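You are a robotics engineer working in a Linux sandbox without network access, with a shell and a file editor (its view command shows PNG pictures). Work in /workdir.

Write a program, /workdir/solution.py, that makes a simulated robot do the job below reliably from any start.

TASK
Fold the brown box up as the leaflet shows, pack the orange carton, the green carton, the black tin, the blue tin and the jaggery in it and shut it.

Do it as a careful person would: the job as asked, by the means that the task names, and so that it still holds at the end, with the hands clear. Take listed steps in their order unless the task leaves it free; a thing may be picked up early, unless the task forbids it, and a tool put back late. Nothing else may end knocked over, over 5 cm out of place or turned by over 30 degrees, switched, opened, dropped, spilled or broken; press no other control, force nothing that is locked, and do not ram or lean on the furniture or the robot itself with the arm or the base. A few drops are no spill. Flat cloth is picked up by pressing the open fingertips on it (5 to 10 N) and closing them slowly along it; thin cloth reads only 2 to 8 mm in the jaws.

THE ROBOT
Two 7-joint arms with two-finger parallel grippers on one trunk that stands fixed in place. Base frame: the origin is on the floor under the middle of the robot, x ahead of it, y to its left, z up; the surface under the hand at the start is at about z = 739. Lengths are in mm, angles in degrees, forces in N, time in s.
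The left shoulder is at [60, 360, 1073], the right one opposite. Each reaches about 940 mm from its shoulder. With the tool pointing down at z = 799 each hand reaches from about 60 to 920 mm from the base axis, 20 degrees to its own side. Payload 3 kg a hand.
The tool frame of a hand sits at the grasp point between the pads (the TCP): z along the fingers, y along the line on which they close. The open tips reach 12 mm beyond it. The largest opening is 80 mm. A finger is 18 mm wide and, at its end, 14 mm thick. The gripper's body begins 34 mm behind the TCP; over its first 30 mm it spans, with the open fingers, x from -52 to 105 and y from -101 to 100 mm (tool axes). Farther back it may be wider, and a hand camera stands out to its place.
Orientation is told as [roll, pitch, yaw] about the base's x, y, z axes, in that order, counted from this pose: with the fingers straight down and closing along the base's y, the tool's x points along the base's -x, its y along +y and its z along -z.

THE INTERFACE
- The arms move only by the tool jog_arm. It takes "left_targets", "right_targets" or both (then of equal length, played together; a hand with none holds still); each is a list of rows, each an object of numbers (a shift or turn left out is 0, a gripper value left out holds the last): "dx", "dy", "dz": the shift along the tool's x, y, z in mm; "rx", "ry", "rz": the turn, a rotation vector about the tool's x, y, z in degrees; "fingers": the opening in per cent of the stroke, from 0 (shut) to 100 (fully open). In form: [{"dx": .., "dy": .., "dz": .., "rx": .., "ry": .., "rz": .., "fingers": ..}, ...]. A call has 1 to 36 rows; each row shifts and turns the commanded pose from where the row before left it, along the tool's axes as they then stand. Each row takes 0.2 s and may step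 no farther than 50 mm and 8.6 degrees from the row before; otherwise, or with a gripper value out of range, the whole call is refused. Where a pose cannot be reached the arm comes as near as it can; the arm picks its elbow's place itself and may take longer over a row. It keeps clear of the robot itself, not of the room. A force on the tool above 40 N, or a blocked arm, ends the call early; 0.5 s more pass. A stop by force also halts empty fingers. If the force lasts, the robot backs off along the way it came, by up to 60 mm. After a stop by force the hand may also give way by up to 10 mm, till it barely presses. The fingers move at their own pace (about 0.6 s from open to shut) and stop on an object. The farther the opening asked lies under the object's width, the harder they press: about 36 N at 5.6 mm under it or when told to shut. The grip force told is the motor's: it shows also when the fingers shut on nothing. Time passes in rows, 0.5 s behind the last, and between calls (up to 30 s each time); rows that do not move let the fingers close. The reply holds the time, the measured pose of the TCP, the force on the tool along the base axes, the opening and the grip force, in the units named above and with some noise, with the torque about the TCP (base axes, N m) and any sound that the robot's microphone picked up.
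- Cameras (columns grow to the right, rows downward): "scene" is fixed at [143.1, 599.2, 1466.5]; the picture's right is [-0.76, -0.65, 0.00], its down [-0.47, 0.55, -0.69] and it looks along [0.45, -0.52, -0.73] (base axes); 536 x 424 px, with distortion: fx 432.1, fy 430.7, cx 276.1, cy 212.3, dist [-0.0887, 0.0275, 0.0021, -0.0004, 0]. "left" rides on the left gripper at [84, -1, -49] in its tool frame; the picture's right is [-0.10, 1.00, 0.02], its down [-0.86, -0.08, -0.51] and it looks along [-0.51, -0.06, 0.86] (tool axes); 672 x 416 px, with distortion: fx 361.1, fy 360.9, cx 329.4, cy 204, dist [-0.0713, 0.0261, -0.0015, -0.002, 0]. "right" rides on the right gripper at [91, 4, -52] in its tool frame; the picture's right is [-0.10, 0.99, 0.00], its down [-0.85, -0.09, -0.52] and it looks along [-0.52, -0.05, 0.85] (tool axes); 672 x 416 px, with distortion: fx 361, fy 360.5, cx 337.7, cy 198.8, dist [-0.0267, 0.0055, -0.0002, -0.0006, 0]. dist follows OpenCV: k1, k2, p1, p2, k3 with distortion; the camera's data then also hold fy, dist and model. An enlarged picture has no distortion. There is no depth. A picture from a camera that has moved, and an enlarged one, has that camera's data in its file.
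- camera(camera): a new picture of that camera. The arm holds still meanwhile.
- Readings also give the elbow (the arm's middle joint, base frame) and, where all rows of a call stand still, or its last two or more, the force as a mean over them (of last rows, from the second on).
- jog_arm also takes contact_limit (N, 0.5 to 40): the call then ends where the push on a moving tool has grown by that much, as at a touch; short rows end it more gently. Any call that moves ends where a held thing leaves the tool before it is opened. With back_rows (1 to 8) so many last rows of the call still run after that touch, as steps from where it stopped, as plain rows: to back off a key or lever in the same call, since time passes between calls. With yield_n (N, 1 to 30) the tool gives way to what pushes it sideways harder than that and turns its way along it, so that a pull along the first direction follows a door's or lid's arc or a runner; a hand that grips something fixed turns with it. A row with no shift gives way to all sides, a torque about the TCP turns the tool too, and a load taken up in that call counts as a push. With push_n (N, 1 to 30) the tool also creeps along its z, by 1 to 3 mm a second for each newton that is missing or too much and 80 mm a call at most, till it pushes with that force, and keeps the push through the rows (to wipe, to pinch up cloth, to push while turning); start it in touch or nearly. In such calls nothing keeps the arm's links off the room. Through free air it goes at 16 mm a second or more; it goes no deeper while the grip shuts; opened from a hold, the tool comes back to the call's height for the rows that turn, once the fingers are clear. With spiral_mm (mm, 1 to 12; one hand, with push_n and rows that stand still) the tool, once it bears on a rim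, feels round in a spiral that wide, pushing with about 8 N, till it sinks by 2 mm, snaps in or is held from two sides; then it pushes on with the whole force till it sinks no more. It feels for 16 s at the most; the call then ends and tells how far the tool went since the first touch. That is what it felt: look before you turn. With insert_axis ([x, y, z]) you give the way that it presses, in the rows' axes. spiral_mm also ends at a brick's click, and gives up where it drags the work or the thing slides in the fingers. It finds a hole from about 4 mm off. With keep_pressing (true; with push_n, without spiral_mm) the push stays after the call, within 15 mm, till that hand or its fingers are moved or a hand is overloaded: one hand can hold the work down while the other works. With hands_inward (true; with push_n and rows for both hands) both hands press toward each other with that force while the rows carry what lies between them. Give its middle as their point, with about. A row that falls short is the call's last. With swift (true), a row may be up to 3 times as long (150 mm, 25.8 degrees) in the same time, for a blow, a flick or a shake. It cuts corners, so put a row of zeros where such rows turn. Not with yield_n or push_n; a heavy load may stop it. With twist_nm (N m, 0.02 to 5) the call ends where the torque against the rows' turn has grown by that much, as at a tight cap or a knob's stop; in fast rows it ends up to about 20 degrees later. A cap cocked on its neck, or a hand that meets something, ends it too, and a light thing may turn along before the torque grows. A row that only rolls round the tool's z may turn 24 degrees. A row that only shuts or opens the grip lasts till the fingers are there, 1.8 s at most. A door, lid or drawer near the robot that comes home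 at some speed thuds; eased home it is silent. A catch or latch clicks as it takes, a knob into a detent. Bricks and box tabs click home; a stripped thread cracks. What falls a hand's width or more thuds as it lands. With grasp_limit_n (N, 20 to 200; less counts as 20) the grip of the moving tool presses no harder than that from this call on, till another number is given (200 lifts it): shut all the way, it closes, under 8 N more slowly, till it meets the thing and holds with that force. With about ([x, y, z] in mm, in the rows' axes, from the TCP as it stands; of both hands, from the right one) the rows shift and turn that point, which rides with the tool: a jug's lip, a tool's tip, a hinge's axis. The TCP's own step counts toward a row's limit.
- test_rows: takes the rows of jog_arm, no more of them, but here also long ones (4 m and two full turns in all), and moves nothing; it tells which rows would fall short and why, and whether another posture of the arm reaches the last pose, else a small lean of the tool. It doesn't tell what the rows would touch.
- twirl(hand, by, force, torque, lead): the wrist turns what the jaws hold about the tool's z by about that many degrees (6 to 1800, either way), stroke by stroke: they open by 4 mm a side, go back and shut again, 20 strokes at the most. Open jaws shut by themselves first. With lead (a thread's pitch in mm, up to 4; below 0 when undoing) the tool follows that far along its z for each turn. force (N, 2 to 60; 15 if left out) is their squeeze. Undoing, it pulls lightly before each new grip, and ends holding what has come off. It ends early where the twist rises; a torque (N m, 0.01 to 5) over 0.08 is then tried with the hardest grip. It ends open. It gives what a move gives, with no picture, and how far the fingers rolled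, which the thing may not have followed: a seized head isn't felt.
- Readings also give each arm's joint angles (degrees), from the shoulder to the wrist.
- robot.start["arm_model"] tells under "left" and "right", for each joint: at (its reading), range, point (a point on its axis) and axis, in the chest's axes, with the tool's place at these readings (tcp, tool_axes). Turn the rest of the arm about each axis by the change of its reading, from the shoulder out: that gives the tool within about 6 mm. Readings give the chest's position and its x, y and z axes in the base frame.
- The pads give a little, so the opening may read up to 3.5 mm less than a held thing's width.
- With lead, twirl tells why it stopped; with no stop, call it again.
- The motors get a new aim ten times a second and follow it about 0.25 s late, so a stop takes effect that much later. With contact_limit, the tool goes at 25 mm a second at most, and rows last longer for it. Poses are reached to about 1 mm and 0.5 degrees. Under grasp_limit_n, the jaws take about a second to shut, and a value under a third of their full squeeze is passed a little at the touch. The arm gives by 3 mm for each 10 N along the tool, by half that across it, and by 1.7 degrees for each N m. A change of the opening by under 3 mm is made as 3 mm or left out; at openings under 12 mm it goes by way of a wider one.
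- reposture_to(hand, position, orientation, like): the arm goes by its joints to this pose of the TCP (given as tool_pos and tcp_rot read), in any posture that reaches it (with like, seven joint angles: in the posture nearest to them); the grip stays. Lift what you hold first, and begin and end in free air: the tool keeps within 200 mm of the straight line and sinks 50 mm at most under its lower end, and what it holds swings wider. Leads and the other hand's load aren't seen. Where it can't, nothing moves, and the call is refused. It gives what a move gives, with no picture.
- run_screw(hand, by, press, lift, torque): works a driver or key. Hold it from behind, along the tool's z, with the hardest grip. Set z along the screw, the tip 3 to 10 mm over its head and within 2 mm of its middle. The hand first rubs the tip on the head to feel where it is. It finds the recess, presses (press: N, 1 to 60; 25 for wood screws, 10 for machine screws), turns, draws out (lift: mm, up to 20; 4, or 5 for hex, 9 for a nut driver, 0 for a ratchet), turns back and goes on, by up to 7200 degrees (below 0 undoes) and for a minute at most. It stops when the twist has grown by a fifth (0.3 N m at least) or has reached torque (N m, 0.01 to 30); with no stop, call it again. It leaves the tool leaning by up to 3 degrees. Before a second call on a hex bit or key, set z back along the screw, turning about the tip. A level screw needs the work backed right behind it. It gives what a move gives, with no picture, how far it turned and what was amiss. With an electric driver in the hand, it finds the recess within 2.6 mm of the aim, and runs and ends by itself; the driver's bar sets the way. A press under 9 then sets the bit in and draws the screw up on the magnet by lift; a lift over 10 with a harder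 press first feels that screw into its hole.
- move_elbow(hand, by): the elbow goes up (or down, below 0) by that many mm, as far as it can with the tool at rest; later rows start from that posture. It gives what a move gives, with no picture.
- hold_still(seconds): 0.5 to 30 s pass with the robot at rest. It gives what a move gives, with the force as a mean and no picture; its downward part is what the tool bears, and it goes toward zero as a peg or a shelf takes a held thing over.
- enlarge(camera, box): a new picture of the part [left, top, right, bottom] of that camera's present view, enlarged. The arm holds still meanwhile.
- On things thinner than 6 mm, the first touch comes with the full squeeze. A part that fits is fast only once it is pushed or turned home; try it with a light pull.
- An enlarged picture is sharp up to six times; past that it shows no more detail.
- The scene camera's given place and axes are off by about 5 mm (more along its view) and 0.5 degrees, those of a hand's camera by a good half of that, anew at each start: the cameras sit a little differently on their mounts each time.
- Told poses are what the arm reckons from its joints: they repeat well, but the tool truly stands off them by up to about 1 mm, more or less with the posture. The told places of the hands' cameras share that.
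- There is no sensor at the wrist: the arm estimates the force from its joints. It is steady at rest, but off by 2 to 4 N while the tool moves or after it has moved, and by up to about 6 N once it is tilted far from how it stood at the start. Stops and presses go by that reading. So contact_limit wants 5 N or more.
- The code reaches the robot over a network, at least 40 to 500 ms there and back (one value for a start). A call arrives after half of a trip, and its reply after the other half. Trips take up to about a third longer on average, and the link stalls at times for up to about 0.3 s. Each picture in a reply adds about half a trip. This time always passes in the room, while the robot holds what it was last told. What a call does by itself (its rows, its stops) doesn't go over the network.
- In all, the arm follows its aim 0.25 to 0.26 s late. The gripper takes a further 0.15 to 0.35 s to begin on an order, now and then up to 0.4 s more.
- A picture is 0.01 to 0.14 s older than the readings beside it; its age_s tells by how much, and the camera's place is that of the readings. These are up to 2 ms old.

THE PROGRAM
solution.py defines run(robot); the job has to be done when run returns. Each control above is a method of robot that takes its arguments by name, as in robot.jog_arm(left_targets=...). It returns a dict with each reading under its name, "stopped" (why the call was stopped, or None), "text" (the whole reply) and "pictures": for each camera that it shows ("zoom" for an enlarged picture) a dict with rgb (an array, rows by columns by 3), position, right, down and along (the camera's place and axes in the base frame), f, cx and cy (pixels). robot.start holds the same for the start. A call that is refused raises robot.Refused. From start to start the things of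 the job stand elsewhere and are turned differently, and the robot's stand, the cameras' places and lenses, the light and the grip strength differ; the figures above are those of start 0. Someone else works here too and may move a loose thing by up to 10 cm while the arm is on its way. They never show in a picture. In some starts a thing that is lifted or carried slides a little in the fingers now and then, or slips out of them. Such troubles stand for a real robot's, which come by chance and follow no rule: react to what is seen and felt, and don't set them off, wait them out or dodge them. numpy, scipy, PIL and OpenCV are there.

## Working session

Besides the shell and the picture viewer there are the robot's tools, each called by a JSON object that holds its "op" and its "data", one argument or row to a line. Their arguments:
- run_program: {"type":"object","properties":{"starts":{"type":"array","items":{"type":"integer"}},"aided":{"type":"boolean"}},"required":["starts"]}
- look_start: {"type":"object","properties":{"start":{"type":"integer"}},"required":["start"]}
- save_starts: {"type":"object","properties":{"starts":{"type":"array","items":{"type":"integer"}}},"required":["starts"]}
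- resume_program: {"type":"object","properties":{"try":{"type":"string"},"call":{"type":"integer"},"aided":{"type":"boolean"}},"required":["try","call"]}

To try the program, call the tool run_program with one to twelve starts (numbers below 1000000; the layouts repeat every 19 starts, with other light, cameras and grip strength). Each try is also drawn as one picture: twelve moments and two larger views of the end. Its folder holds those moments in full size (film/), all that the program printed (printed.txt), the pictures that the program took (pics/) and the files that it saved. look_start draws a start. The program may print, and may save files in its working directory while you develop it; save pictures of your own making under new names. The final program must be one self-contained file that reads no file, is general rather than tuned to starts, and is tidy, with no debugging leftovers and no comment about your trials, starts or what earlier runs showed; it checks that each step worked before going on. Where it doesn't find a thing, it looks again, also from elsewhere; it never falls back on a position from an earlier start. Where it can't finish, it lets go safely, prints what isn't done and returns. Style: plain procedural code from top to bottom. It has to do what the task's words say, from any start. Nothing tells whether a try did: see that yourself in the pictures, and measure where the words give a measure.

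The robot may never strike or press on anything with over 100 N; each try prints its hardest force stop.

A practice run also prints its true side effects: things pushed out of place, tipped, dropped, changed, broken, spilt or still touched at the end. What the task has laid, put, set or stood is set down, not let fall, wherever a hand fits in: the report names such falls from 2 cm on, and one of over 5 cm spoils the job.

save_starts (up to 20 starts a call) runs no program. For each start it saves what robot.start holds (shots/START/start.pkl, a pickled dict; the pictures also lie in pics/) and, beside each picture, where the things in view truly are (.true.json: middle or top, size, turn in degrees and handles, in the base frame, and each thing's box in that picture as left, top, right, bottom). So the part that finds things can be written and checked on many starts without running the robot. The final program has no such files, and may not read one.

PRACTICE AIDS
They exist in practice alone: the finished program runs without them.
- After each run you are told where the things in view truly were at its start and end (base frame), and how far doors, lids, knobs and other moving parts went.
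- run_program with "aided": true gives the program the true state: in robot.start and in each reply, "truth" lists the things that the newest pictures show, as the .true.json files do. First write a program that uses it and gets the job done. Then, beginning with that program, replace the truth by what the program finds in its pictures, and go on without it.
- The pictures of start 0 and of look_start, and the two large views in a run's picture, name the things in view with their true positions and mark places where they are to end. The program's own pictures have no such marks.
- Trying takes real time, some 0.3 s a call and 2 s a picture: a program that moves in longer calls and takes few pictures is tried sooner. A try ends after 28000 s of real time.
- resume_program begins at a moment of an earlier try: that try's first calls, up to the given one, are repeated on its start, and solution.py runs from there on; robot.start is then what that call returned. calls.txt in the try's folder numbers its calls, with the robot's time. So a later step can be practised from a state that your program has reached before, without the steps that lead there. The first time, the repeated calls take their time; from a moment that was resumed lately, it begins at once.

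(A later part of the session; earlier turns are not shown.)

```bash
cd /workdir; cat src/d_place.py src/e_tray.py
```

```text
# ---------------------------------------------------------------- finding the box

def adopt(box):
    state.update(box=box, origin=vec(box['x'], box['y'], box['z']), yaw=(box['yaw'] + 240) % 360 - 240)


def post(x, y, height, heading):
    """A hand that points down with shut fingers, at a place of the base frame and a height over the table."""
    return to_box((vec(x, y, state['origin'][2] + height), rz(heading) @ DOWN, 0))


def look_at_blank(height=250):
    x, y = np.clip(to_base((vec(0, 60, 0), DOWN, None))[0][:2], (470, 100), (600, 240))
    return look_from({s: post(x, y - 165 * s, height, 90 * s) for s in HAND})


def touch_blank():
    """The table's height, by a touch on the blank's floor."""
    x, y, _ = to_base((vec(0, 50, 0), DOWN, None))[0]
    move(RIGHT, post(450, -250, 300, 0))
    reach(LEFT, post(x, y, 30, -90))
    require(not move(LEFT, post(x, y, -5, -90), step=3, contact_limit=7), 'the blank is not under the hand')
    height = reading(LEFT, 'tool_pos')[2] - TIP - 3.3
    move(LEFT, post(x, y, 150, -90))
    return height


def find_blank():
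    """Finds the flat blank, and from its known shape the table's height and how the cameras sit."""
    for shift in (0, 50, -40):
        state['mounts'] = {s: np.zeros(6) for s in HAND}
        views = look_from({s: post(430 + shift, 175 - 155 * s, 310, 0) for s in HAND})
        views += look_from({s: post(520 + shift, 110 - 240 * s, 450, 90 * s) for s in HAND})
        box = fit_box(search_box(state['box'], views, 280, 180), views, PLACE + ('z',), (14, 9, 5, 3, 2), HAND)
        if edge_marks(box, views).mean() > 0.7:
            adopt(box)
            views += look_at_blank()
            adopt(fit_box(box, views, PLACE + ('z',), (9, 5, 3, 2), HAND))
            if min(edge_marks(state['box'], [view]).mean() for view in views) > 0.6:
                adopt(fit_box(dict(state['box'], z=touch_blank()), views, PLACE, (5, 3, 2, 2), HAND))
                floor = level_grid(state['origin'], state['origin'][2], 12, 5)
                state['card'] = np.nanmedian([tint_of(from_above(view, view['rgb'], floor, np.nan))
                                              for view in views if view['hand'] == RIGHT], axis=(0, 1, 2))
                return views
    raise RuntimeError('the flat box is not to be found')


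def read_box(guesses, views, panels):
    """The box as the pictures show it, starting from some guesses. The named panels may stand at any angle."""
    def best(boxes):
        return max(boxes, key=lambda box: merit(box, views))

    def refined(box):
        box = fit_box(box, views, PLACE, (14, 9, 5))
        for name in panels:
            box[name] = max(range(-45, 135, 3), key=lambda angle: merit({**box, name: angle}, views) - 0.04 * abs(angle - box.get(name, 0)))
        return fit_box(box, views, [name for name in box if name != 'z'], (9, 5, 3, 2))

    box = best(map(refined, guesses))
    if edge_marks(box, views).mean() < 0.85:
        box = best([box] + [refined(search_box(guess, views, 120, 40)) for guess in guesses])
    return box


def survey(expected):
    """Takes the hands clear and sees where the box lies and how its panels stand."""
    for s in (RIGHT, LEFT):
        withdraw(s)
    for lookout in LOOKOUTS:
        views = look_from({s: (lookout * (s, 1, 1), outward(s), 80) for s in HAND})
        box = read_box([dict(state['box'], **expected), state['box']], views, expected)
        if edge_marks(box, views).mean() > 0.7:
            return adopt(box)
    raise RuntimeError('the box is not to be made out')


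# ---------------------------------------------------------------- the working place

def map_table(views):
    """The room to the nearest thing at each cell of the table's map, and the table's near edge as a place and a turn."""
    grid = level_grid(MAP_MIDDLE, state['origin'][2], MAP_CELLS, MAP_PITCH)
    cells = chart_cell((grid - state['origin']) @ rz(state['yaw']))
    off_blank = MAP_PITCH * ndimage.distance_transform_edt(box_model()[1][cells[..., 1], cells[..., 0]] == 255)
    plans = np.ma.masked_invalid([np.log(from_above(view, view['rgb'], grid, np.nan) + 10) for view in views])
    plans[:, (off_blank < 8) | (grid[..., 0] < STAND_FRONT + 15)] = np.ma.masked
    steps = [np.ma.median(np.roll(plans, 1, axis) - np.roll(plans, -1, axis), axis=0).filled(0) for axis in (2, 1)]
    steps = np.abs(steps).mean(axis=3)

    lines = [(vec(x, state['origin'][1], 0), rz(angle)) for x in ramp(STAND_FRONT, state['origin'][0] - 30, 3) for angle in ramp(-30, 30, 0.6)]
    along = ramp(-450, 450, 10)[:, None]
    place, axes = max(lines, key=lambda line: np.clip(map_value(steps[0], line[0] + along * line[1][:, 1]), 0.04, 0.3).sum())

    parts, _ = ndimage.label((np.hypot(*steps) > 0.2) & ((grid - place) @ axes[:, 0] > 20), np.ones((3, 3)))
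    outlines = 1.0 * (parts > 0) * (np.bincount(parts.ravel())[parts] > 20)
    behind = np.max([map_value(outlines, state['origin'] + part * (grid - state['origin'])) for part in ramp(0.1, 1, 0.008)], axis=0)
    taken = (ndimage.grey_closing(behind, 7) > 0.5) | (grid[..., 0] < STAND_FRONT - 20)
    return MAP_PITCH * (ndimage.distance_transform_edt(~taken) - ndimage.distance_transform_edt(taken)), (place, axes[:, 0])


def map_value(chart, points):
    columns, rows = np.moveaxis((points[..., :2] - MAP_MIDDLE) / MAP_PITCH + MAP_CELLS, -1, 0)
    return ndimage.map_coordinates(chart, [rows, columns], order=1, mode='nearest')


def plan_slide(room, edge):
    """A way for the blank to its working place, as rows of x, y and turn, that keeps it on the table and off other things."""
    def placed(way, points):
        return np.array([points @ rz(yaw).T + (x, y, 0) for x, y, yaw in way])

    def faults(values):
        way = values.reshape(-1, 3)
        inside = (placed(way, vec((0, -72, 0), (0, 60, 0))) - edge[0]) @ edge[1]
        stretch = {s: np.linalg.norm(way[-1, :2] - shoulder(s)) for s in HAND}
        off = (way[-1] - WORKING_PLACE + (0, 0, np.interp(stretch[RIGHT], (670, 750), (0, 8)))) / WORKING_LEEWAY
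        return np.r_[0.15 * (np.diff(np.vstack([start, way]), axis=0) * (1, 1, 4)).ravel(),
                     0.5 * np.maximum(28 - map_value(room, placed(way, outline)).min(axis=1), 0),
                     np.maximum((30, 60) - inside, 0).ravel(),
                     np.maximum(14 - map_value(room, placed(way[-1:], HANDS_ROOM)), 0).ravel(),
                     0.3 * max(70 - inside[-1, 0], 0), 0.6 * max(425 - stretch[LEFT], 0), 0.5 * max(stretch[RIGHT] - 700, 0),
                     10 * off, 15 * off ** 3]

    start, outline = vec(*state['origin'][:2], state['yaw']), box_model()[4]
    return least_squares(faults, np.linspace(start, WORKING_PLACE, 13)[1:].ravel(), max_nfev=60).x.reshape(-1, 3)


def drag_blank(way):
    """Sets two fingertips into the slots of the floor and draws the blank along a way, as far as the wrist turns."""
    side = 1 if state['yaw'] < -5 else -1
    way = [(x, y, yaw) for x, y, yaw in way if side > 0 or yaw > -28]
    place, axes, opening = at((0, -72.35, -0.5), rx(-30 * side) @ rz(90 * side) @ DOWN, (-9, 0, TIP), 72)
    move(RIGHT, post(450, -250, 300, 60))
    reach(LEFT, (place + (0, 0, 12), axes, opening))
    move(LEFT, (place, axes, opening), step=3)
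    move(LEFT, [to_box((vec(x, y, state['origin'][2]) + rz(yaw) @ place, rz(yaw) @ axes, opening)) for x, y, yaw in way], step=10, swing=3)
    move(LEFT, [shifted(aim(LEFT), z=10), shifted(aim(LEFT), z=130)])
    return dict(state['box'], **dict(zip(PLACE, way[-1])))


def lay_out_blank():
    """Finds the blank and slides it to where both hands reach all of it."""
    table = map_table(find_blank())
    for attempt in range(6):
        way = plan_slide(*table)
        if np.abs((way[-1] - (*state['origin'][:2], state['yaw'])) * (1, 1, 3)).max() < 8 + 3 * attempt:
            return survey({})
        guesses = [state['box'], drag_blank(way)]
        adopt(guesses[1])
        views = look_at_blank()
        box = read_box(guesses, views, ())
        if edge_marks(box, views).mean() > 0.7:
            adopt(box)
        else:
            find_blank()
    raise RuntimeError('the blank does not slide')


# ---------------------------------------------------------------- folding the tray

def heel(s, x, y, z, lean, opening=60):
    """The outer edge of the fingertips at a place on side s."""
    return at((s * x, y, z), outward(s, lean), (9, 0, TIP), opening)


def toe(s, x, y, z, lean, up=0):
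    """The inner flank of the fingers, so far up from their tips, at a place on side s."""
    return at((s * x, y, z), outward(s, lean), (-9, 0, TIP - up), 60)


def hold_down(s, x, y, lean=15):
    reach(s, heel(s, x, y, 12, lean, 75))
    move(s, heel(s, x, y, -2.5, lean, 75), step=3)


def crease_right_side():
    """Holds the right side down and lifts the blank by its left edge, so that the right side stays a little raised."""
    def edge(angle, radius, z=0):
        return at((91.5 - radius * cosd(angle), 15, z + radius * sind(angle)), ry(-2.5) @ rz(90) @ DOWN, (0, 35, TIP), 70)

    hold_down(RIGHT, 118, 15)
    reach(LEFT, edge(0, 243, 15))
    move(LEFT, [edge(0, 243, 5), edge(0, 239), edge(0, 234), edge(0, 227)])
    move(LEFT, [edge(angle, 227) for angle in ramp(1, 36, 1)])
    wait(5)
    move(LEFT, [edge(angle, 227) for angle in ramp(35, 10, 2)] + [edge(10, 245)])


def crease_left_side():
    """Holds the left side down and lifts the blank by its raised right edge."""
    def edge(angle):
        return toe(RIGHT, 228 * cosd(angle) - 91.5, 15, 228 * sind(angle), min(4.5 + 2.4 * angle, 34 - 0.4 * angle), min(5 + angle, 12))

    hold_down(LEFT, 118, 15)
    reach(RIGHT, heel(RIGHT, 168, 15, 1.5, 12))
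    move(RIGHT, [edge(angle) for angle in (3, 4, 6, 8, *ramp(10, 50, 4))], step=12)
    wait(5)
    move(RIGHT, [edge(angle) for angle in ramp(50, 10, 4)] + [heel(RIGHT, 180, 15, 36, 20)])
    withdraw(LEFT)


def fold_side(s):
    """Bends a side well past upright, so that it springs back to upright."""
    def push(angle):
        up = min(13, 6.5 + angle / 10)
        radius, up, lead = (50.2, up, 2) if angle < 65 else (50.2 - up, 0, 0)
        x, z = on_face(angle, radius)
        return toe(s, 91.5 + x - lead, 0, 1.5 + z, np.interp(angle, (15, 35, 90, 140), (12, 25, 25, 15)), up)

    hold_down(-s, 45, 10 - 10 * s)
    reach(s, heel(s, 168, 0, 1.5, 12))
    move(s, [push(angle) for angle in ramp(15, 160, 5)], step=8)
    wait(SETTING_TIME)
    move(s, [push(angle) for angle in ramp(160, 70, 10)] + [heel(s, 150, 0, 40, 20)])


def fold_ear(s, end):
    """Sweeps an ear inward with shut fingers. end is -1 at the front and +1 at the back."""
    corners = np.array([(x, k * y, z) for x in (-9, 9) for k in (-1, 1) for y, z in ((14, TIP), (19, -10))])

    def push(angle):
        along, normal = vec(-s * sind(angle), end * cosd(angle), 0), vec(s * cosd(angle), end * sind(angle), 0)
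        axes = ry(s * np.interp(angle, (60, 120), (14, 0))) @ rx(np.interp(angle, (0, 60, 90, 120), (0, 10, 10, 0)) * (end < 0)) @ outward(hand)
        body = corners @ axes.T
        place = (vec(s * 91.5, end * 75.8, np.interp(angle, (0, 90, 130), (7, 8, 12)) - body[:, 2].min())
                 + (np.interp(angle, (20, 90), (52, 42)) - TIP * axes[:, 2] @ along) * along + (1.5 - (body @ normal).min()) * normal)
        return place, axes, 0

    last = 156 + end
    hand = s if end > 0 or np.linalg.norm(state['origin'][:2] - shoulder(LEFT)) > 470 and state['origin'][0] > 505 else RIGHT
    if hand == RIGHT:
        hold_down(LEFT, 108, 200)
    else:
        take_side(-43 * end, 16, 5 * (end > 0))
    move(hand, (vec(hand * 100, end * 130, 130), outward(hand), 0))
    reach(hand, push(-55), 74)
    move(hand, [push(angle) for angle in ramp(-45, last, 7)])
    wait(SETTING_TIME)
    move(hand, [push(angle) for angle in ramp(last, 70, 12)] + [shifted(push(70), z=55), shifted(push(70), x=90 * (hand != s), z=60)])
    withdraw(hand)
    if hand == LEFT:
        set_fingers(RIGHT, 40)


def side_grip(y, z, roll, pitch=0, opening=0):
    """The right hand on the right side wall, with the box tipped forward by pitch."""
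    return about((0, -80, 0.5), rx(pitch), at((91.5, y, z), rx(roll) @ rz(-90) @ DOWN, (0, 0, TIP), opening))


def take_side(*grip):
    reach(RIGHT, side_grip(*grip, opening=40))
    require(set_fingers(RIGHT, 0) > 1, 'the side wall is not between the fingers')


def crease_front():
    """Tips the box forward over the front crease, so that the front wall stays a little raised."""
    grip = (-42, 9, 0)
    take_side(*grip)
    move(RIGHT, [side_grip(*grip, pitch) for pitch in ramp(6, 42, 6)])
    wait(5)
    move(RIGHT, [side_grip(*grip, pitch) for pitch in ramp(42, 0, 7)])
    set_fingers(RIGHT, 40)


def raise_front():
    """Lifts the front wall upright and bends its upper half inward."""
    def push(y, z, roll, up=0):
        return at((53, y, z), rx(roll) @ outward(RIGHT), (0, 25, TIP - up), 50)

    def lift(angle):
        radius = np.interp(angle, (40, 70), (103, 106))
        return push(-79 - radius * cosd(angle) - 1.5 * sind(angle), radius * sind(angle),
                    np.interp(angle, (50, 90), (18, 5)), np.clip((radius * sind(angle) - 6) / 0.95, 0, 15))

    def bend(angle):
        return push(-80.5 + 38 * sind(angle), 52 + 36 * cosd(angle), 5)

    reach(RIGHT, push(-205, 6, 18))
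    move(RIGHT, [lift(angle) for angle in ramp(10, 90, 4)] + [bend(angle) for angle in ramp(10, 90, 10)], step=8)
    wait(3)
    move(RIGHT, [bend(angle) for angle in ramp(80, 30, 10)] + [push(-110, 80, 5), push(-125, 75, 5), push(-125, 115, 5)])


def roll_front():
    """Rolls the inner wall down over the ears and presses its tabs into their slots."""
    def inner_finger(y, z, opening):
        return at((51, y, z), outward(RIGHT), (0, -opening / 2, TIP), opening)

    def roll(angle):
        y, z = on_face(angle, np.interp(angle, (0, 66), (32, 46)))
        return inner_finger(y - 72.5, 51.3 - z, y + 9)

    def astride(z, opening):
        return at((51, -81, z), outward(RIGHT), (0, 0, TIP), opening)

    state['clicks'] = 0
    reach(RIGHT, inner_finger(-150, 62, 50), 125)
    move(RIGHT, [inner_finger(y, z, 50) for y, z in ((-110, 64), (-80, 66), (-60, 64), (-42, 54))]
         + [roll(angle) for angle in ramp(0, 66, 4)], step=5)
    # Squeezed from both sides the wall cannot ride up on its tabs, so the inner finger alone draws it over the floor.
    move(RIGHT, [inner_finger(y, 10.5, y + 87) for y in ramp(-56, -75, 1)])
    for _ in range(4):
        set_fingers(RIGHT, 0, grasp_limit_n=20)
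        move(RIGHT, astride(1, 0), step=1.5)
        set_fingers(RIGHT, 16, grasp_limit_n=200)
        move(RIGHT, astride(12, 16), step=1.5)
        if state['clicks'] >= 2:
            break
    move(RIGHT, astride(50, 60), step=4)
    require(state['clicks'] >= 2, 'the tabs did not click home')


def fold_front():
    hold_down(LEFT, 45, 90, 18)
    if state['box'].get('wall top', 0) + state['box'].get('inner wall', 0) < 35:
        raise_front()
    roll_front()
```

```bash
cd /workdir; cat src/f_lid.py src/h_run.py src/dbg.py
```

```text
# ---------------------------------------------------------------- folding the lid

def on_lid(pose, wall, lid=0, pitch=0):
    """A pose given on the flat lid, once the back wall and the lid are bent so far and the box is tipped forward."""
    return about((0, -80, 0.5), rx(pitch), about((0, 79, 1.5), rx(wall - pitch), about((0, 129.2, 1.5), rx(lid), pose)))


def beside_lid(s, x, z, opening, pad=-1):
    """A hand that points across the flat lid, with the tip of its lower (-1) or upper (+1) pad at x and z over the card."""
    axes = np.array([[0, 1, 0], [0, 0, -s], [-s, 0, 0]], float).T
    return at((s * x, 227, 1.5 + z), axes, (0, -s * pad * opening / 2, TIP), opening)


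def wing_grip(s, angle, wall=LID_SLOPE, back=0, opening=0):
    """A hand that holds a wing by its faces."""
    grip = about((s * 110, 227, 0), rz(s * 12), beside_lid(s, 110 + back, -opening / 2, opening))
    return on_lid(about((s * 87, 0, 1.5), ry(-s * angle), grip), wall)


def flap_grip(angle, wall, back=0, opening=0):
    grip = at((20, 297, 1.5), rx(-90) @ outward(RIGHT, 38), (0, 0, TIP + back), opening)
    return on_lid(about((0, 277.3, 1.5), rx(angle), grip), wall)


def raise_back():
    """Tips the box forward to get a finger under the lid, and carries the back wall upright."""
    grip = (-45, 16, 5)
    carry = beside_lid(LEFT, 92, -1.5, 30)
    take_side(*grip)
    move(RIGHT, [side_grip(*grip, pitch) for pitch in ramp(5, 35, 5)])
    move(LEFT, (vec(-230, 60, 220), outward(LEFT), 60))
    repose(LEFT, on_lid(beside_lid(LEFT, 200, -30, 60), 35, pitch=35), LEVEL_POSTURE)
    move(LEFT, [on_lid(pose, 35, pitch=35) for pose in (beside_lid(LEFT, 92, -30, 60), carry)], step=15)
    stages = [(np.interp(k, (0, 7, 14), (35, 56, 95)), max(0, 35 - 5 * k)) for k in range(15)]
    move_hands({LEFT: [on_lid(carry, wall, pitch=pitch) for wall, pitch in stages], RIGHT: [side_grip(*grip, pitch) for _, pitch in stages]})
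    wait(SETTING_TIME)
    move(LEFT, [on_lid(carry, wall) for wall in ramp(90, LID_SLOPE, 5)] + [wing_grip(LEFT, 0, back=-14, opening=3), wing_grip(LEFT, 0, opening=3)])
    require(set_fingers(LEFT, 0) > 1, 'the left wing is not between the fingers')
    set_fingers(RIGHT, 40)
    move(RIGHT, [shifted(aim(RIGHT), z=85), (vec(250, 30, 220), outward(RIGHT), 60)])
    repose(RIGHT, on_lid(beside_lid(RIGHT, 220, 40, 60), LID_SLOPE), LEVEL_POSTURE)


def crease_wings():
    """Cranks both wings up by their faces, so that they stay a little raised."""
    move(RIGHT, [wing_grip(RIGHT, 0, back=back, opening=60) for back in (40, 0)], step=15)
    require(set_fingers(RIGHT, 0) > 1, 'the right wing is not between the fingers')
    move_hands({s: [wing_grip(s, angle) for angle in ramp(4, 68, 4)] for s in HAND})
    wait(5)
    move_hands({s: [wing_grip(s, angle) for angle in ramp(68, 30, 4)] for s in HAND})


def clasp(s, wall):
    """The lid and its doubled wing loosely between the fingers."""
    return on_lid(beside_lid(s, 45, -1.5, 15), wall)


def bend_wing(s, wall):
    """Pushes a wing well past square with the upper finger, while the lower finger comes to back the lid."""
    def push(angle):
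        if angle < 90:
            return on_lid(beside_lid(s, 87 + on_face(angle, 41)[0], 41 * sind(angle) - 8, 50, 1), wall)
        x, z = on_face(angle, 33)
        return on_lid(beside_lid(s, 87 + x, z, z + np.interp(angle, (100, 125), (17, 2)), 1), wall)

    set_fingers(s, 30)
    move(s, [wing_grip(s, 30, wall, 30, 30), on_lid(beside_lid(s, 140, 13, 50, 1), wall)], step=15)
    move(s, [push(angle) for angle in ramp(30, 145, 5)] + [clasp(s, wall)], step=8, rewind=14)


def free_wing(s, wall):
    """Opens the clasp and follows the wing's edge outward with the upper finger."""
    def follow(angle):
        x, z = on_face(angle, 41)
        return on_lid(beside_lid(s, 82 + x, z, z + np.interp(angle, (140, 160), (6, 2)), 1), wall)

    move(s, [follow(angle) for angle in ramp(160, 100, 6)], step=6)
    move(s, [on_lid(beside_lid(s, x, 52, 75, 1), wall) for x in (76, 130, 200)], step=20)


def fold_lid():
    """One hand holds the lid by a wing or by its flap while the other hand bends the next part."""
    raise_back(); peek('back')
    crease_wings(); peek('cw')
    bend_wing(RIGHT, LID_SLOPE); peek('rw')
    wait(SETTING_TIME)
    free_wing(RIGHT, LID_SLOPE); peek('rfree')
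    move(LEFT, [wing_grip(LEFT, 30, wall) for wall in ramp(LID_SLOPE, FLAP_SLOPE, 4)])
    take_posture(RIGHT)
    move(RIGHT, [raised(aim(RIGHT), 290), flap_grip(0, FLAP_SLOPE, 60, 50)])
    move(RIGHT, flap_grip(0, FLAP_SLOPE, 0, 50), step=10)
    require(set_fingers(RIGHT, 0) > 1, 'the flap is not between the fingers')
    bend_wing(LEFT, FLAP_SLOPE); peek('lw')
    stages = [(angle, np.interp(angle, (20, 92), (FLAP_SLOPE, REST_SLOPE))) for angle in ramp(4, 92, 4)]
    move_hands({RIGHT: [flap_grip(*stage) for stage in stages], LEFT: [clasp(LEFT, wall) for _, wall in stages]})
    wait(3); peek('fl')
    move(RIGHT, [flap_grip(angle, REST_SLOPE) for angle in ramp(92, 48, 5)])
    free_wing(LEFT, REST_SLOPE); peek('lfree')
    set_fingers(RIGHT, 50)
    move(RIGHT, [flap_grip(48, REST_SLOPE, 42, 50), shifted(flap_grip(48, REST_SLOPE, 50, 50), 80, -100)], step=20)


# ---------------------------------------------------------------- shutting

def astride_corner(flap, lid):
    """The right hand with one fingertip on the lid and the other on the flap."""
    y, z = on_face(flap, 24)
    rear, front = vec(10, 239, 0), vec(10, 277.3 + y, 1.5 + z)
    opening = np.linalg.norm(front - rear)
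    axes = rx(np.degrees(np.arctan2(front[2], front[1] - rear[1])) - 180) @ outward(RIGHT)
    return on_lid(at(rear, axes, (0, -opening / 2, TIP), opening), 90, lid)


def lid_press(lid, roll, opening):
    """The rear fingertip of the right hand on the lid."""
    return at(on_lid((vec(10, 239, 0), DOWN, None), 90, lid)[0], rx(roll) @ outward(RIGHT), (0, -opening / 2, TIP), opening)


def wall_stop(end, x, y, z):
    """Two fingertips side by side outside the front (-1) or back (+1) wall, with the hand leaning away from the box."""
    return at((x, end * y, z), rx(-35 if end > 0 else 18) @ rz(-end * 90) @ DOWN, (-9, 0, TIP), 70)


def prop(x, wall, lid=0):
    """The shut fingers of the left hand across the outside of the lid."""
    behind = 21 * abs(cosd(wall + lid - 70)) + 9 * abs(sind(wall + lid - 70))
    return at(on_lid((vec(-x, 250, -behind), DOWN, None), wall, lid)[0], on_lid(beside_lid(LEFT, 0, 0, 0), 70)[1], (0, 0, TIP), 0)


def shut_lid():
    low = min(state['box']['back wall'] + state['box']['lid'] * 0.7, 80) - 8
    move(LEFT, (vec(-230, 60, 220), outward(LEFT), 0))
    repose(LEFT, prop(200, 55), LEVEL_POSTURE)
    reach(RIGHT, wall_stop(-1, -30, 100, 30))
    move(RIGHT, wall_stop(-1, -30, 81, 30), step=6)
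    move(LEFT, [prop(130, low), prop(52, low)], step=20)
    move(LEFT, [prop(52, wall) for wall in ramp(low, 90, 4)] + [prop(52, 90, lid) for lid in ramp(4, 48, 4)]); peek('over')
    wait(2)
    move(RIGHT, [wall_stop(-1, -30, 110, 35), wall_stop(-1, 0, 130, 170)]); peek('free')
    reach(RIGHT, shifted(lid_press(47, -25, 80), z=15), 200)
    move(RIGHT, lid_press(48, -25, 80), step=5); peek('on')
    move(LEFT, [prop(52, 90, 42), prop(130, 90, 42), prop(230, 90, 42)], step=25)
    move(RIGHT, [lid_press(lid, roll, 80) for lid, roll in ((55, -20), (60, -10))], step=5); peek('L60')
    take_posture(LEFT)
    move(RIGHT, astride_corner(70, 60), step=5, swing=4)
    move(LEFT, wall_stop(1, -165, 130, 200)); peek('astride')
    reach(LEFT, wall_stop(1, -15, 110, 45), 130)
    move(LEFT, wall_stop(1, -15, 78.5, 45), step=6); peek('stop')
    move(RIGHT, [astride_corner(flap, 62) for flap in ramp(80, 115, 8)], step=5, swing=4); peek('c')
    for l in (70, 73, 76): move(RIGHT, astride_corner(115, l), step=4); peek('L%d' % l)
    opening = aim(RIGHT)[2]
    move(RIGHT, [lid_press(lid, roll, opening) for lid, roll in ((78, 15), (80, 5), (82, 0), (89.5, -3))], step=3, swing=3); peek('shut')
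    wait(SETTING_TIME)
    move(LEFT, [wall_stop(1, -15, 110, 50), wall_stop(1, -15, 130, 130), wall_stop(1, -165, 130, 200)])

# ---------------------------------------------------------------- the job

def let_go():
    """Opens the fingers and draws both hands back out of the work."""
    move_hands({s: with_opening(aim(s), max(30, reading(s, 'opening'))) for s in HAND}, grasp_limit_n=200)
    for s in (RIGHT, LEFT):
        place, axes, _ = aim(s)
        if place[2] < 270:
            move(s, (place - 90 * axes[:, 2], axes, None), step=12)
            withdraw(s)


def achieve(wanted, action, *arguments):
    """Repeats an action until its panels stand as wanted, each between a least and a most angle about a usual one."""
    for _ in range(3):
        try:
            action(*arguments)
        except RuntimeError as trouble:
            print('  retry:', str(trouble)[:90]); peek('trouble', 1)
            let_go()
        survey({name: usual for name, (_, usual, _) in wanted.items()})
        amiss = [name for name, (least, _, most) in wanted.items() if not least <= state['box'][name] <= most]
        if not amiss:
            return
    raise RuntimeError('the ' + ' and the '.join(amiss) + ' will not stay in place')


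def fold_box():
    achieve({'right side': (7, 12, 100)}, crease_right_side)
    achieve({'right side': (7, 16, 100), 'left side': (7, 17, 100)}, crease_left_side)
    for s in (RIGHT, LEFT):
        achieve({HAND[s] + ' side': (80, 91, 105), HAND[s] + ' front ear': (-50, -28, 100), HAND[s] + ' back ear': (-50, -28, 100)}, fold_side, s)
    for s in (LEFT, RIGHT):
        achieve({HAND[s] + ' side': (70, 84, 105), HAND[s] + ' front ear': (78, 92, 110)}, fold_ear, s, -1)
    achieve({'front wall': (8, 19, 100)}, crease_front)
    achieve({'front wall': (84, 90, 96), 'wall top': (45, 85, 135), 'inner wall': (60, 95, 135)}, fold_front)
    for s in (RIGHT, LEFT):
        achieve({HAND[s] + ' back ear': (80, 95, 110)}, fold_ear, s, 1)
    achieve({'back wall': (20, 42, 75), 'left lid wing': (85, 94, 110), 'right lid wing': (85, 94, 110), 'lid flap': (30, 49, 120)}, fold_lid)


def shut_box():
    survey({'back wall': state['box']['back wall'], 'lid': 0})
    achieve({'back wall': (83, 88, 95), 'lid': (88, 92, 100), 'lid flap': (20, 88, 140)}, shut_lid)


def run(robot):
    state.update(robot=robot, reply=robot.start, clicks=0)
    adopt(dict(x=520, y=150, z=739, yaw=0))
    state['aim'] = {s: to_base(measured(s)) for s in HAND}
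    stages = {'laying out': lay_out_blank, 'folding': fold_box, 'packing': pack, 'shutting': shut_box}
    try:
        for name in list(stages):
            stages[name]()
            del stages[name]
        print('The box is folded, packed and shut.')
    except (RuntimeError, robot.Refused) as trouble:
        print(f"Not done: {', '.join(stages)} ({trouble}).")
        let_go()


# ---- development only
import pickle
np.set_printoptions(precision=1, suppress=True, linewidth=200)
TRUTH = {}; DBG = {'n': 0, 'log': 'log.pkl', 'shown': {}}
_call = call
def note(r):
    for t in (r.get('truth') or []): TRUTH[t['name']] = t
    keep = ('taken', 'truth') if 'taken' in r else [k for k in r if k.endswith(('tool_pos', 'tcp_rot', 'ft_force', 'opening', 'stopped', 'finger_force', 'clock', 'angles'))]
    with open(DBG['log'], 'ab') as f: pickle.dump({k: r.get(k) for k in keep} | {'frame': (state.get('origin'), state.get('yaw')), 'tag': DBG.get('tag')}, f)
def call(control, **a):
    r = _call(control, **a); DBG['n'] += 1; note(r)
    if r['stopped'] and 'contact_limit' not in a: print('  %d STOP' % DBG['n'], r['stopped'][8:75])
    for l in r['text'].split('\n'):
        if 'out of reach' in l: print('  %d !!' % DBG['n'], l[:22], '..', l[l.rfind('row '):][:110])
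        if l.startswith('heard'): print('  %d' % DBG['n'], l[:40])
    return r
SHORT = {'right side':'RS','left side':'LS','front wall':'FW','back wall':'BW','wall top':'WT','inner wall':'IW','lid':'LID','lid flap':'FL','right front ear':'RFE','left front ear':'LFE','right back ear':'RBE','left back ear':'LBE','right lid wing':'RW','left lid wing':'LW'}
def fmt(v, d=0): return ','.join('%.*f' % (d, x) for x in v)
def show(tag, *hands):
    t = '%d %s:' % (DBG['n'], tag)
    for s in hands: t += ' %s(%s)F(%s)g%.1f' % (HAND[s][0], fmt(measured(s)[0], 1), fmt(reading(s, 'ft_force')@rz(state['yaw'])), reading(s, 'opening'))
    for n, b in TRUTH.items():
        if n == 'brown box': v = ' box(%s)y%.0ft%.0f' % (fmt((b['centre']-state['origin'])@rz(state['yaw'])), b['yaw']-state['yaw'], b['tilt'])
        elif 'now' in b: v = ' %s=%d' % (SHORT.get(n[10:], n[10:]), round(b['now']))
        else: continue
        if DBG['shown'].get(n, v if v.endswith('=0') else None) != v: t += v
        DBG['shown'][n] = v
    print(t)
def true_frame(z=True):
    b = TRUTH['brown box']
    adopt(dict(state['box'], x=b['centre'][0], y=b['centre'][1], z=b['centre'][2]-1.5 if z else state['origin'][2], yaw=b['yaw']))
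def begin(robot, **saved):
    state.update(robot=robot, reply=robot.start, clicks=0, **saved); adopt(saved.get('box') or dict(x=520, y=150, z=739, yaw=0))
    state['aim'] = {s: to_base(measured(s)) for s in HAND}; note(robot.start)
def mark(t): pass
def _project(pic, P):
    d = np.asarray(P, float) - pic['position']
    return vec(pic['cx'], pic['cy'])+pic['f']*vec(d@pic['right'], d@pic['down'])/(d@pic['along'])
def peek(tag, force=0, P=(0, 60, 70), half=85):
    mark(tag)
    if not (force or DBG.get('peek')): return
    if 'scene' not in DBG: DBG['scene'] = state['robot'].start['pictures'].get('scene') or call('camera', camera='scene')['pictures']['scene']
    u, v = _project(DBG['scene'], to_base((vec(*P), DOWN, 0))[0])
    call('enlarge', camera='scene', box=[int(max(0,u-half*1.26)), int(max(0,v-half)), int(min(535,u+half*1.26)), int(min(423,v+half))]); show(tag, *HAND)
_survey, _locate, _drag, _fit_thing, _read_box = survey, locate, drag_blank, fit_thing, read_box
def read_box(g, views, panels):
    b = _read_box(g, views, panels); T = TRUTH.get('brown box'); t = '%d t%d box %s m%.2f' % (DBG['n'], state['reply']['clock'], fmt([b[k] for k in PLACE]), edge_marks(b, views).mean())
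    if T: t += ' err ' + fmt([b['x']-T['centre'][0], b['y']-T['centre'][1], b['z']+1.5-T['centre'][2], b['yaw']-T['yaw']])
    for k in b:
        v = TRUTH.get('brown box ' + k, {}).get('now')
        if k in panels or v is not None and abs(v - b[k]) > 6 and k not in ('wall top', 'inner wall') and not ('front ear' in k and b.get('front wall', 0) > 80): t += ' %s=%d' % (SHORT[k], round(b[k])) + ('/%d' % round(v) if v is not None and abs(v - b[k]) > 2.5 else '')
    print(t); return b
def survey(e):
    _survey(e)
    with open('state.pkl', 'ab') as f: pickle.dump((DBG['n'], {k: state[k] for k in ('box', 'mounts', 'card')}), f)
def fit_thing(t, v):
    t = _fit_thing(t, v); T = TRUTH.get(t['name'])
    print(' %d %s (%s) m%.2f' % (DBG['n'], t['name'][:3], fmt(spot_in_box(t['place'])), t['match']) + (' e' + fmt(np.r_[t['place'] - T['centre'][:2], t['width'] - T['size'][1]]) if T else ''), end=';' if t['level'] == ON_BOARD or abs(spot_in_box(t['place'])[0]) < 45 else '\n'); return t
def see(tag, cam='left'): call('camera', camera=cam); show(tag, *HAND)
```

```bash
cd /workdir; cat src/c_things.py src/g_pack.py; ls dev; ls runs | tail -20
```

```text
# ---------------------------------------------------------------- the shapes of the things to pack

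def tint_of(rgb):
    red, green, blue = np.moveaxis(np.log(rgb + 10), -1, 0)
    return np.stack([(red + green + blue) / 3, red - green, blue - green], axis=-1)


def silhouette(thing, view, z):
    """A thing's outline as a camera sees it against the level z: points from the thing's middle, and their directions."""
    if thing['round']:
        normals = np.array([rz(angle)[:, 0] for angle in range(0, 360, 10)])
        rim = normals * thing['width'] / 2
    else:
        sides = [(rz(angle), part) for angle in (0, 90, 180, 270) for part in np.linspace(-0.85, 0.85, 9)]
        normals = np.array([axes[:, 0] for axes, _ in sides]) @ rz(-thing['yaw'])
        rim = np.array([axes @ (1, part, 0) for axes, part in sides]) * (thing['length'] / 2, thing['width'] / 2, 0) @ rz(-thing['yaw'])
    eye = camera_pose(view)[0] - (*thing['place'], z)
    rays = np.array([rim * girth + (0, 0, state['origin'][2] + thing['level'] + height - z) for height, girth in thing['girths'].items()]) - eye
    cast = eye - rays * eye[2] / rays[..., 2:]
    return cast[(cast * normals).sum(axis=2).argmax(axis=0), np.arange(len(rim))], normals @ rz(90)


def thing_maps(thing, view, grid, pitch):
    """On a level grid: how like a thing the colour is, and ridge maps in which the bounds of that colour count most."""
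    plan = from_above(view, view['rgb'], grid, np.nan)
    seen = np.isfinite(plan[..., 0])
    misfit = np.fmin(np.linalg.norm((tint_of(plan) - state['card'] - thing['tint']) / thing['spread'], axis=-1), 3.5).astype(np.float32)
    unlettered = cv2.morphologyEx(misfit, cv2.MORPH_OPEN, cv2.getStructuringElement(cv2.MORPH_ELLIPSE, (12 // pitch + 1,) * 2))
    bounds = np.clip(ndimage.morphological_gradient(unlettered, 8 // pitch + 1), 0.4, 1)
    return seen, np.exp(-unlettered ** 4 / 30), np.where(seen, certainty(ridges(edge_energy(plan), 1.5, 2.5) / 2) * bounds, 0.3)


def match_thing(thing, views, span, pitch, choices):
    """The place within span and the choice of its other values at which a thing's outline and colour match best."""
    def placed(shape):
        outlines = [silhouette(shape, view, z) for view in views]
        score = likeness * np.mean([line_scores(ridge, np.clip(points / pitch, -rim, rim), tangents, rim) / len(points)
                                    for ridge, (points, tangents) in zip(maps, outlines)], axis=0)
        _, best, _, (column, row) = cv2.minMaxLoc(score)
        return dict(shape, found_at=grid[row + rim, column + rim, :2], match=best)

    rim, z = 60 // pitch, state['origin'][2] + thing['level'] + 10
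    grid = level_grid(thing['place'], z, span // pitch + rim, pitch)
    seen, likeness, maps = zip(*[thing_maps(thing, view, grid, pitch) for view in views])
    likeness = cv2.blur(sum(likeness) / sum(seen).clip(1), (30 // pitch,) * 2)[rim:-rim, rim:-rim]
    thing = placed(thing)
    for name, values in choices:
        if name == 'width' or not thing['round']:
            thing = max((placed(dict(thing, **{name: value})) for value in values), key=lambda shape: shape['match'])
    return dict(thing, place=thing['found_at'])


def spot_thing(name, views, place, level, span):
    return match_thing(dict(THINGS[name], name=name, place=place, level=level, yaw=0), views, span, 2, [('yaw', range(0, 180, 6))])


def fit_thing(thing, views):
    sizes = [(size, THINGS[thing['name']][size] * ramp(0.92, 1.08, 0.02)) for size in ('width', 'length')]
    thing = match_thing(thing, views, 14, 1, ([('yaw', thing['yaw'] + ramp(-6, 6, 1))] + sizes) * 2)
    return dict(thing, length=thing['width']) if thing['round'] else thing


# ---------------------------------------------------------------- packing

def upright(x, y, z, heading=90, opening=None):
    """A hand that points down, with the middle of its fingertips at a place."""
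    return at((x, y, z), rz(heading) @ DOWN, (0, 0, TIP), opening)


def spot_in_box(place):
    return to_box((vec(*place, 0), DOWN, None))[0][:2]


def heading_for(thing):
    return 10 if thing['round'] else (thing['yaw'] + 80) % 180 - 80


def look_down(place, height, heading):
    """A picture from the right hand over a place of the base frame, or as near to it as the arm reaches."""
    arm = place - shoulder(RIGHT)
    pose = post(*(shoulder(RIGHT) + arm * min(1, 755 / np.linalg.norm(arm))), height, heading)
    return look_from({RIGHT: [raised(with_opening(aim(RIGHT), None), 150), pose]})


def overlook(middle, span):
    return [look_down(middle + span * vec(*offset), 300, 0)[0] for offset in ((-0.63, -0.33), (-0.63, 0.4), (-0.07, 0.07))]


def locate(thing):
    """Finds a thing where it last was, else round about there, in the box or on the rest of the table."""
    for middle, span in ((None, 0), (thing['place'], 150), (state['origin'][:2], 150), (RIGHT_HALF, 300)):
        if span:
            thing = spot_thing(thing['name'], overlook(middle, span), middle, thing['level'], span)
        heading = heading_for(thing)
        views = look_down(thing['place'] + 15 * rz(heading)[:2, 0], 170, heading)
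        found = fit_thing(spot_thing(thing['name'], views, thing['place'], thing['level'], 60), views)
        if found['match'] > 0.45:
            return found
    raise RuntimeError(f"the {thing['name']} is not to be found")


def distance_to(thing, points):
    """How far points in the base frame lie outside a thing, seen from above."""
    local = np.abs((points - thing['place']) @ rz(thing['yaw'])[:2, :2])
    if thing['round']:
        return np.linalg.norm(local, axis=-1) - thing['width'] / 2
    over = local - (thing['length'] / 2, thing['width'] / 2)
    return np.linalg.norm(np.maximum(over, 0), axis=-1) + np.minimum(over.max(axis=-1), 0)


def best_grasp(thing, things):
    """The grasp that leaves the most room round the fingers: its merit, its heading and its shift along the thing."""
    half = thing['width'] / 2 + 6
    fingers = np.array([(x, k * y) for x in (-9, 0, 9) for k in (-1, 1) for y in (half, half + 9, half + 17)])
    tray = dict(place=state['origin'][:2], yaw=state['yaw'], round=False, length=183, width=152)
    if thing['round']:
        choices = [(heading, 0) for heading in range(-80, 100, 10)]
    else:
        choices = [(heading_for(thing), shift) for shift in range(-18, 19, 3)]
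    grasps = []
    for heading, shift in choices:
        points = thing['place'] + (fingers + (shift, 0)) @ rz(-heading)[:2, :2]
        room = min(8, np.abs(distance_to(tray, points)).min() - 8,
                   *[distance_to(other, points).min() for name, other in things.items() if name != thing['name']])
        grasps.append((room - 0.15 * abs(shift) - 0.005 * abs(heading - 10), heading, shift))
    return max(grasps)


def holding(thing):
    thing['place'] = reading(RIGHT, 'tool_pos')[:2]
    return abs(reading(RIGHT, 'opening') - thing['width'] + 2) < 9


def put_in(thing, things, x, y):
    """Carries a thing low to the box and sets it down on the floor. Returns where to look for the thing next."""
    _, heading, shift = best_grasp(thing, things)
    offset, heading = shift * rz(heading)[:2, 0], heading - state['yaw']
    views = look_from({RIGHT: upright(*spot_in_box(thing['place'] + offset), 58, heading, thing['width'] + 12)}, step=20)
    near = fit_thing(thing, views)
    if near['match'] < 0.3 or np.linalg.norm(near['place'] - thing['place']) > 8:
        return thing
    thing = dict(thing, place=(near['place'] + thing['place']) / 2)
    grasp = upright(*spot_in_box(thing['place'] + offset), thing['level'] + 6.5, heading)
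    move(RIGHT, shifted(grasp, z=22), step=15)
    if not move(RIGHT, grasp, step=5, contact_limit=8):
        return thing
    set_fingers(RIGHT, 0, grasp_limit_n=20)
    thing['level'], heading = ELSEWHERE, 90 if x else 0
    if grasp[0][0] > 150:
        legs = [([raised(grasp, 58)], 12), ([upright(215, y + shift, 46, heading), upright(170, y + shift, 72, heading)], 40)]
    else:
        legs = [([raised(grasp, 84)], 12)]
    for way, step in legs + [([upright(x, y + shift, 72, heading)], 40), ([upright(x, y + shift, 35, heading)], 15)]:
        whole = move(RIGHT, way, step=step, rewind=None)
        if not (holding(thing) and whole):
            break
    else:
        move(RIGHT, upright(x, y + shift, 9.5, heading), step=5, rewind=None, contact_limit=8)
        thing['yaw'] = state['yaw'] + 90
    set_fingers(RIGHT, thing['width'] + 8, grasp_limit_n=200)
    move(RIGHT, raised(aim(RIGHT), 50), step=12)
    return thing


def nudge(thing, s):
    """Pushes a thing on the box's floor toward side s with the back of the shut fingers."""
    x, y = spot_in_box(thing['place'])
    behind = s * (thing['width'] / 2 + 14.5)
    reach(RIGHT, upright(x - behind - 6 * s, y, 32, opening=0))
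    if move(RIGHT, upright(x - behind - 6 * s, y, 10), step=5, contact_limit=8):
        move(RIGHT, upright(s * (77 - thing['width'] / 2) - behind, y, 10), step=4)
    move(RIGHT, [shifted(aim(RIGHT), x=-4 * s), shifted(aim(RIGHT), x=-4 * s, z=30)], step=15)


def stow(name, things, s):
    """Brings a carton into the back corner or a tin into the front corner on side s, or a thing into the middle (0)."""
    thing = things[name]
    for _ in range(12):
        thing = things[name] = locate(thing)
        x, y = spot_in_box(thing['place'])
        row = 0 if s == 0 else thing['width'] / 2 - 60 if thing['round'] else 65 - thing['length'] / 2
        askew = 0 if thing['round'] else abs((thing['yaw'] - state['yaw']) % 180 - 90)
        if abs(x) > 85 - thing['width'] / 2 or abs(y - row) > (10 if s else 35) or askew > 20:
            thing = put_in(thing, things, 32 * s, row)
        elif s and s * x < 70 - thing['width'] / 2:
            nudge(thing, s)
        else:
            return
    raise RuntimeError(f'the {name} does not go into its place')


def pack():
    move(LEFT, (vec(-260, 50, 280), outward(LEFT), 80))
    views = overlook(RIGHT_HALF, 300)
    middle = np.median([spot_thing(name, views, RIGHT_HALF, ON_BOARD, 300)['place'] for name in THINGS], axis=0)
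    things = {name: spot_thing(name, views, middle, ON_BOARD, 190) for name in THINGS}
    waiting = [name for name in THINGS if name != 'jaggery']
    while waiting:
        name = max(waiting, key=lambda name: best_grasp(things[name], things)[0])
        waiting.remove(name)
        first_of_kind = any(things[other]['round'] == things[name]['round'] for other in waiting)
        stow(name, things, LEFT if first_of_kind else RIGHT)
    stow('jaggery', things, 0)


cal.py
dry.py
e1.py
e10.py
e11.py
e12.py
e13.py
e14.py
e15.py
e16.py
e2.py
e3.py
e4.py
e5.py
e6.py
e7.py
e8.py
e9.py
ear.py
f1.py
fake.py
fam.py
kin.py
layout.py
lib0.py
lib1.py
logs.py
plan.py
plan2.py
r.py
r_data.py
r_full.py
r_job.py
res.py
room.py
scan.py
slack.py
sv.py
th.py
top.py
vis0.py
vt.py
067_start48
067_start49
067_start50
067_start51
067_start52
067_start53
067_start54
067_start55
067_start56
068_start0
069_start0
069_start9
070_start9
071_start9
072_start9
073_start9
074_start13
074_start17
074_start5
074_start9
```

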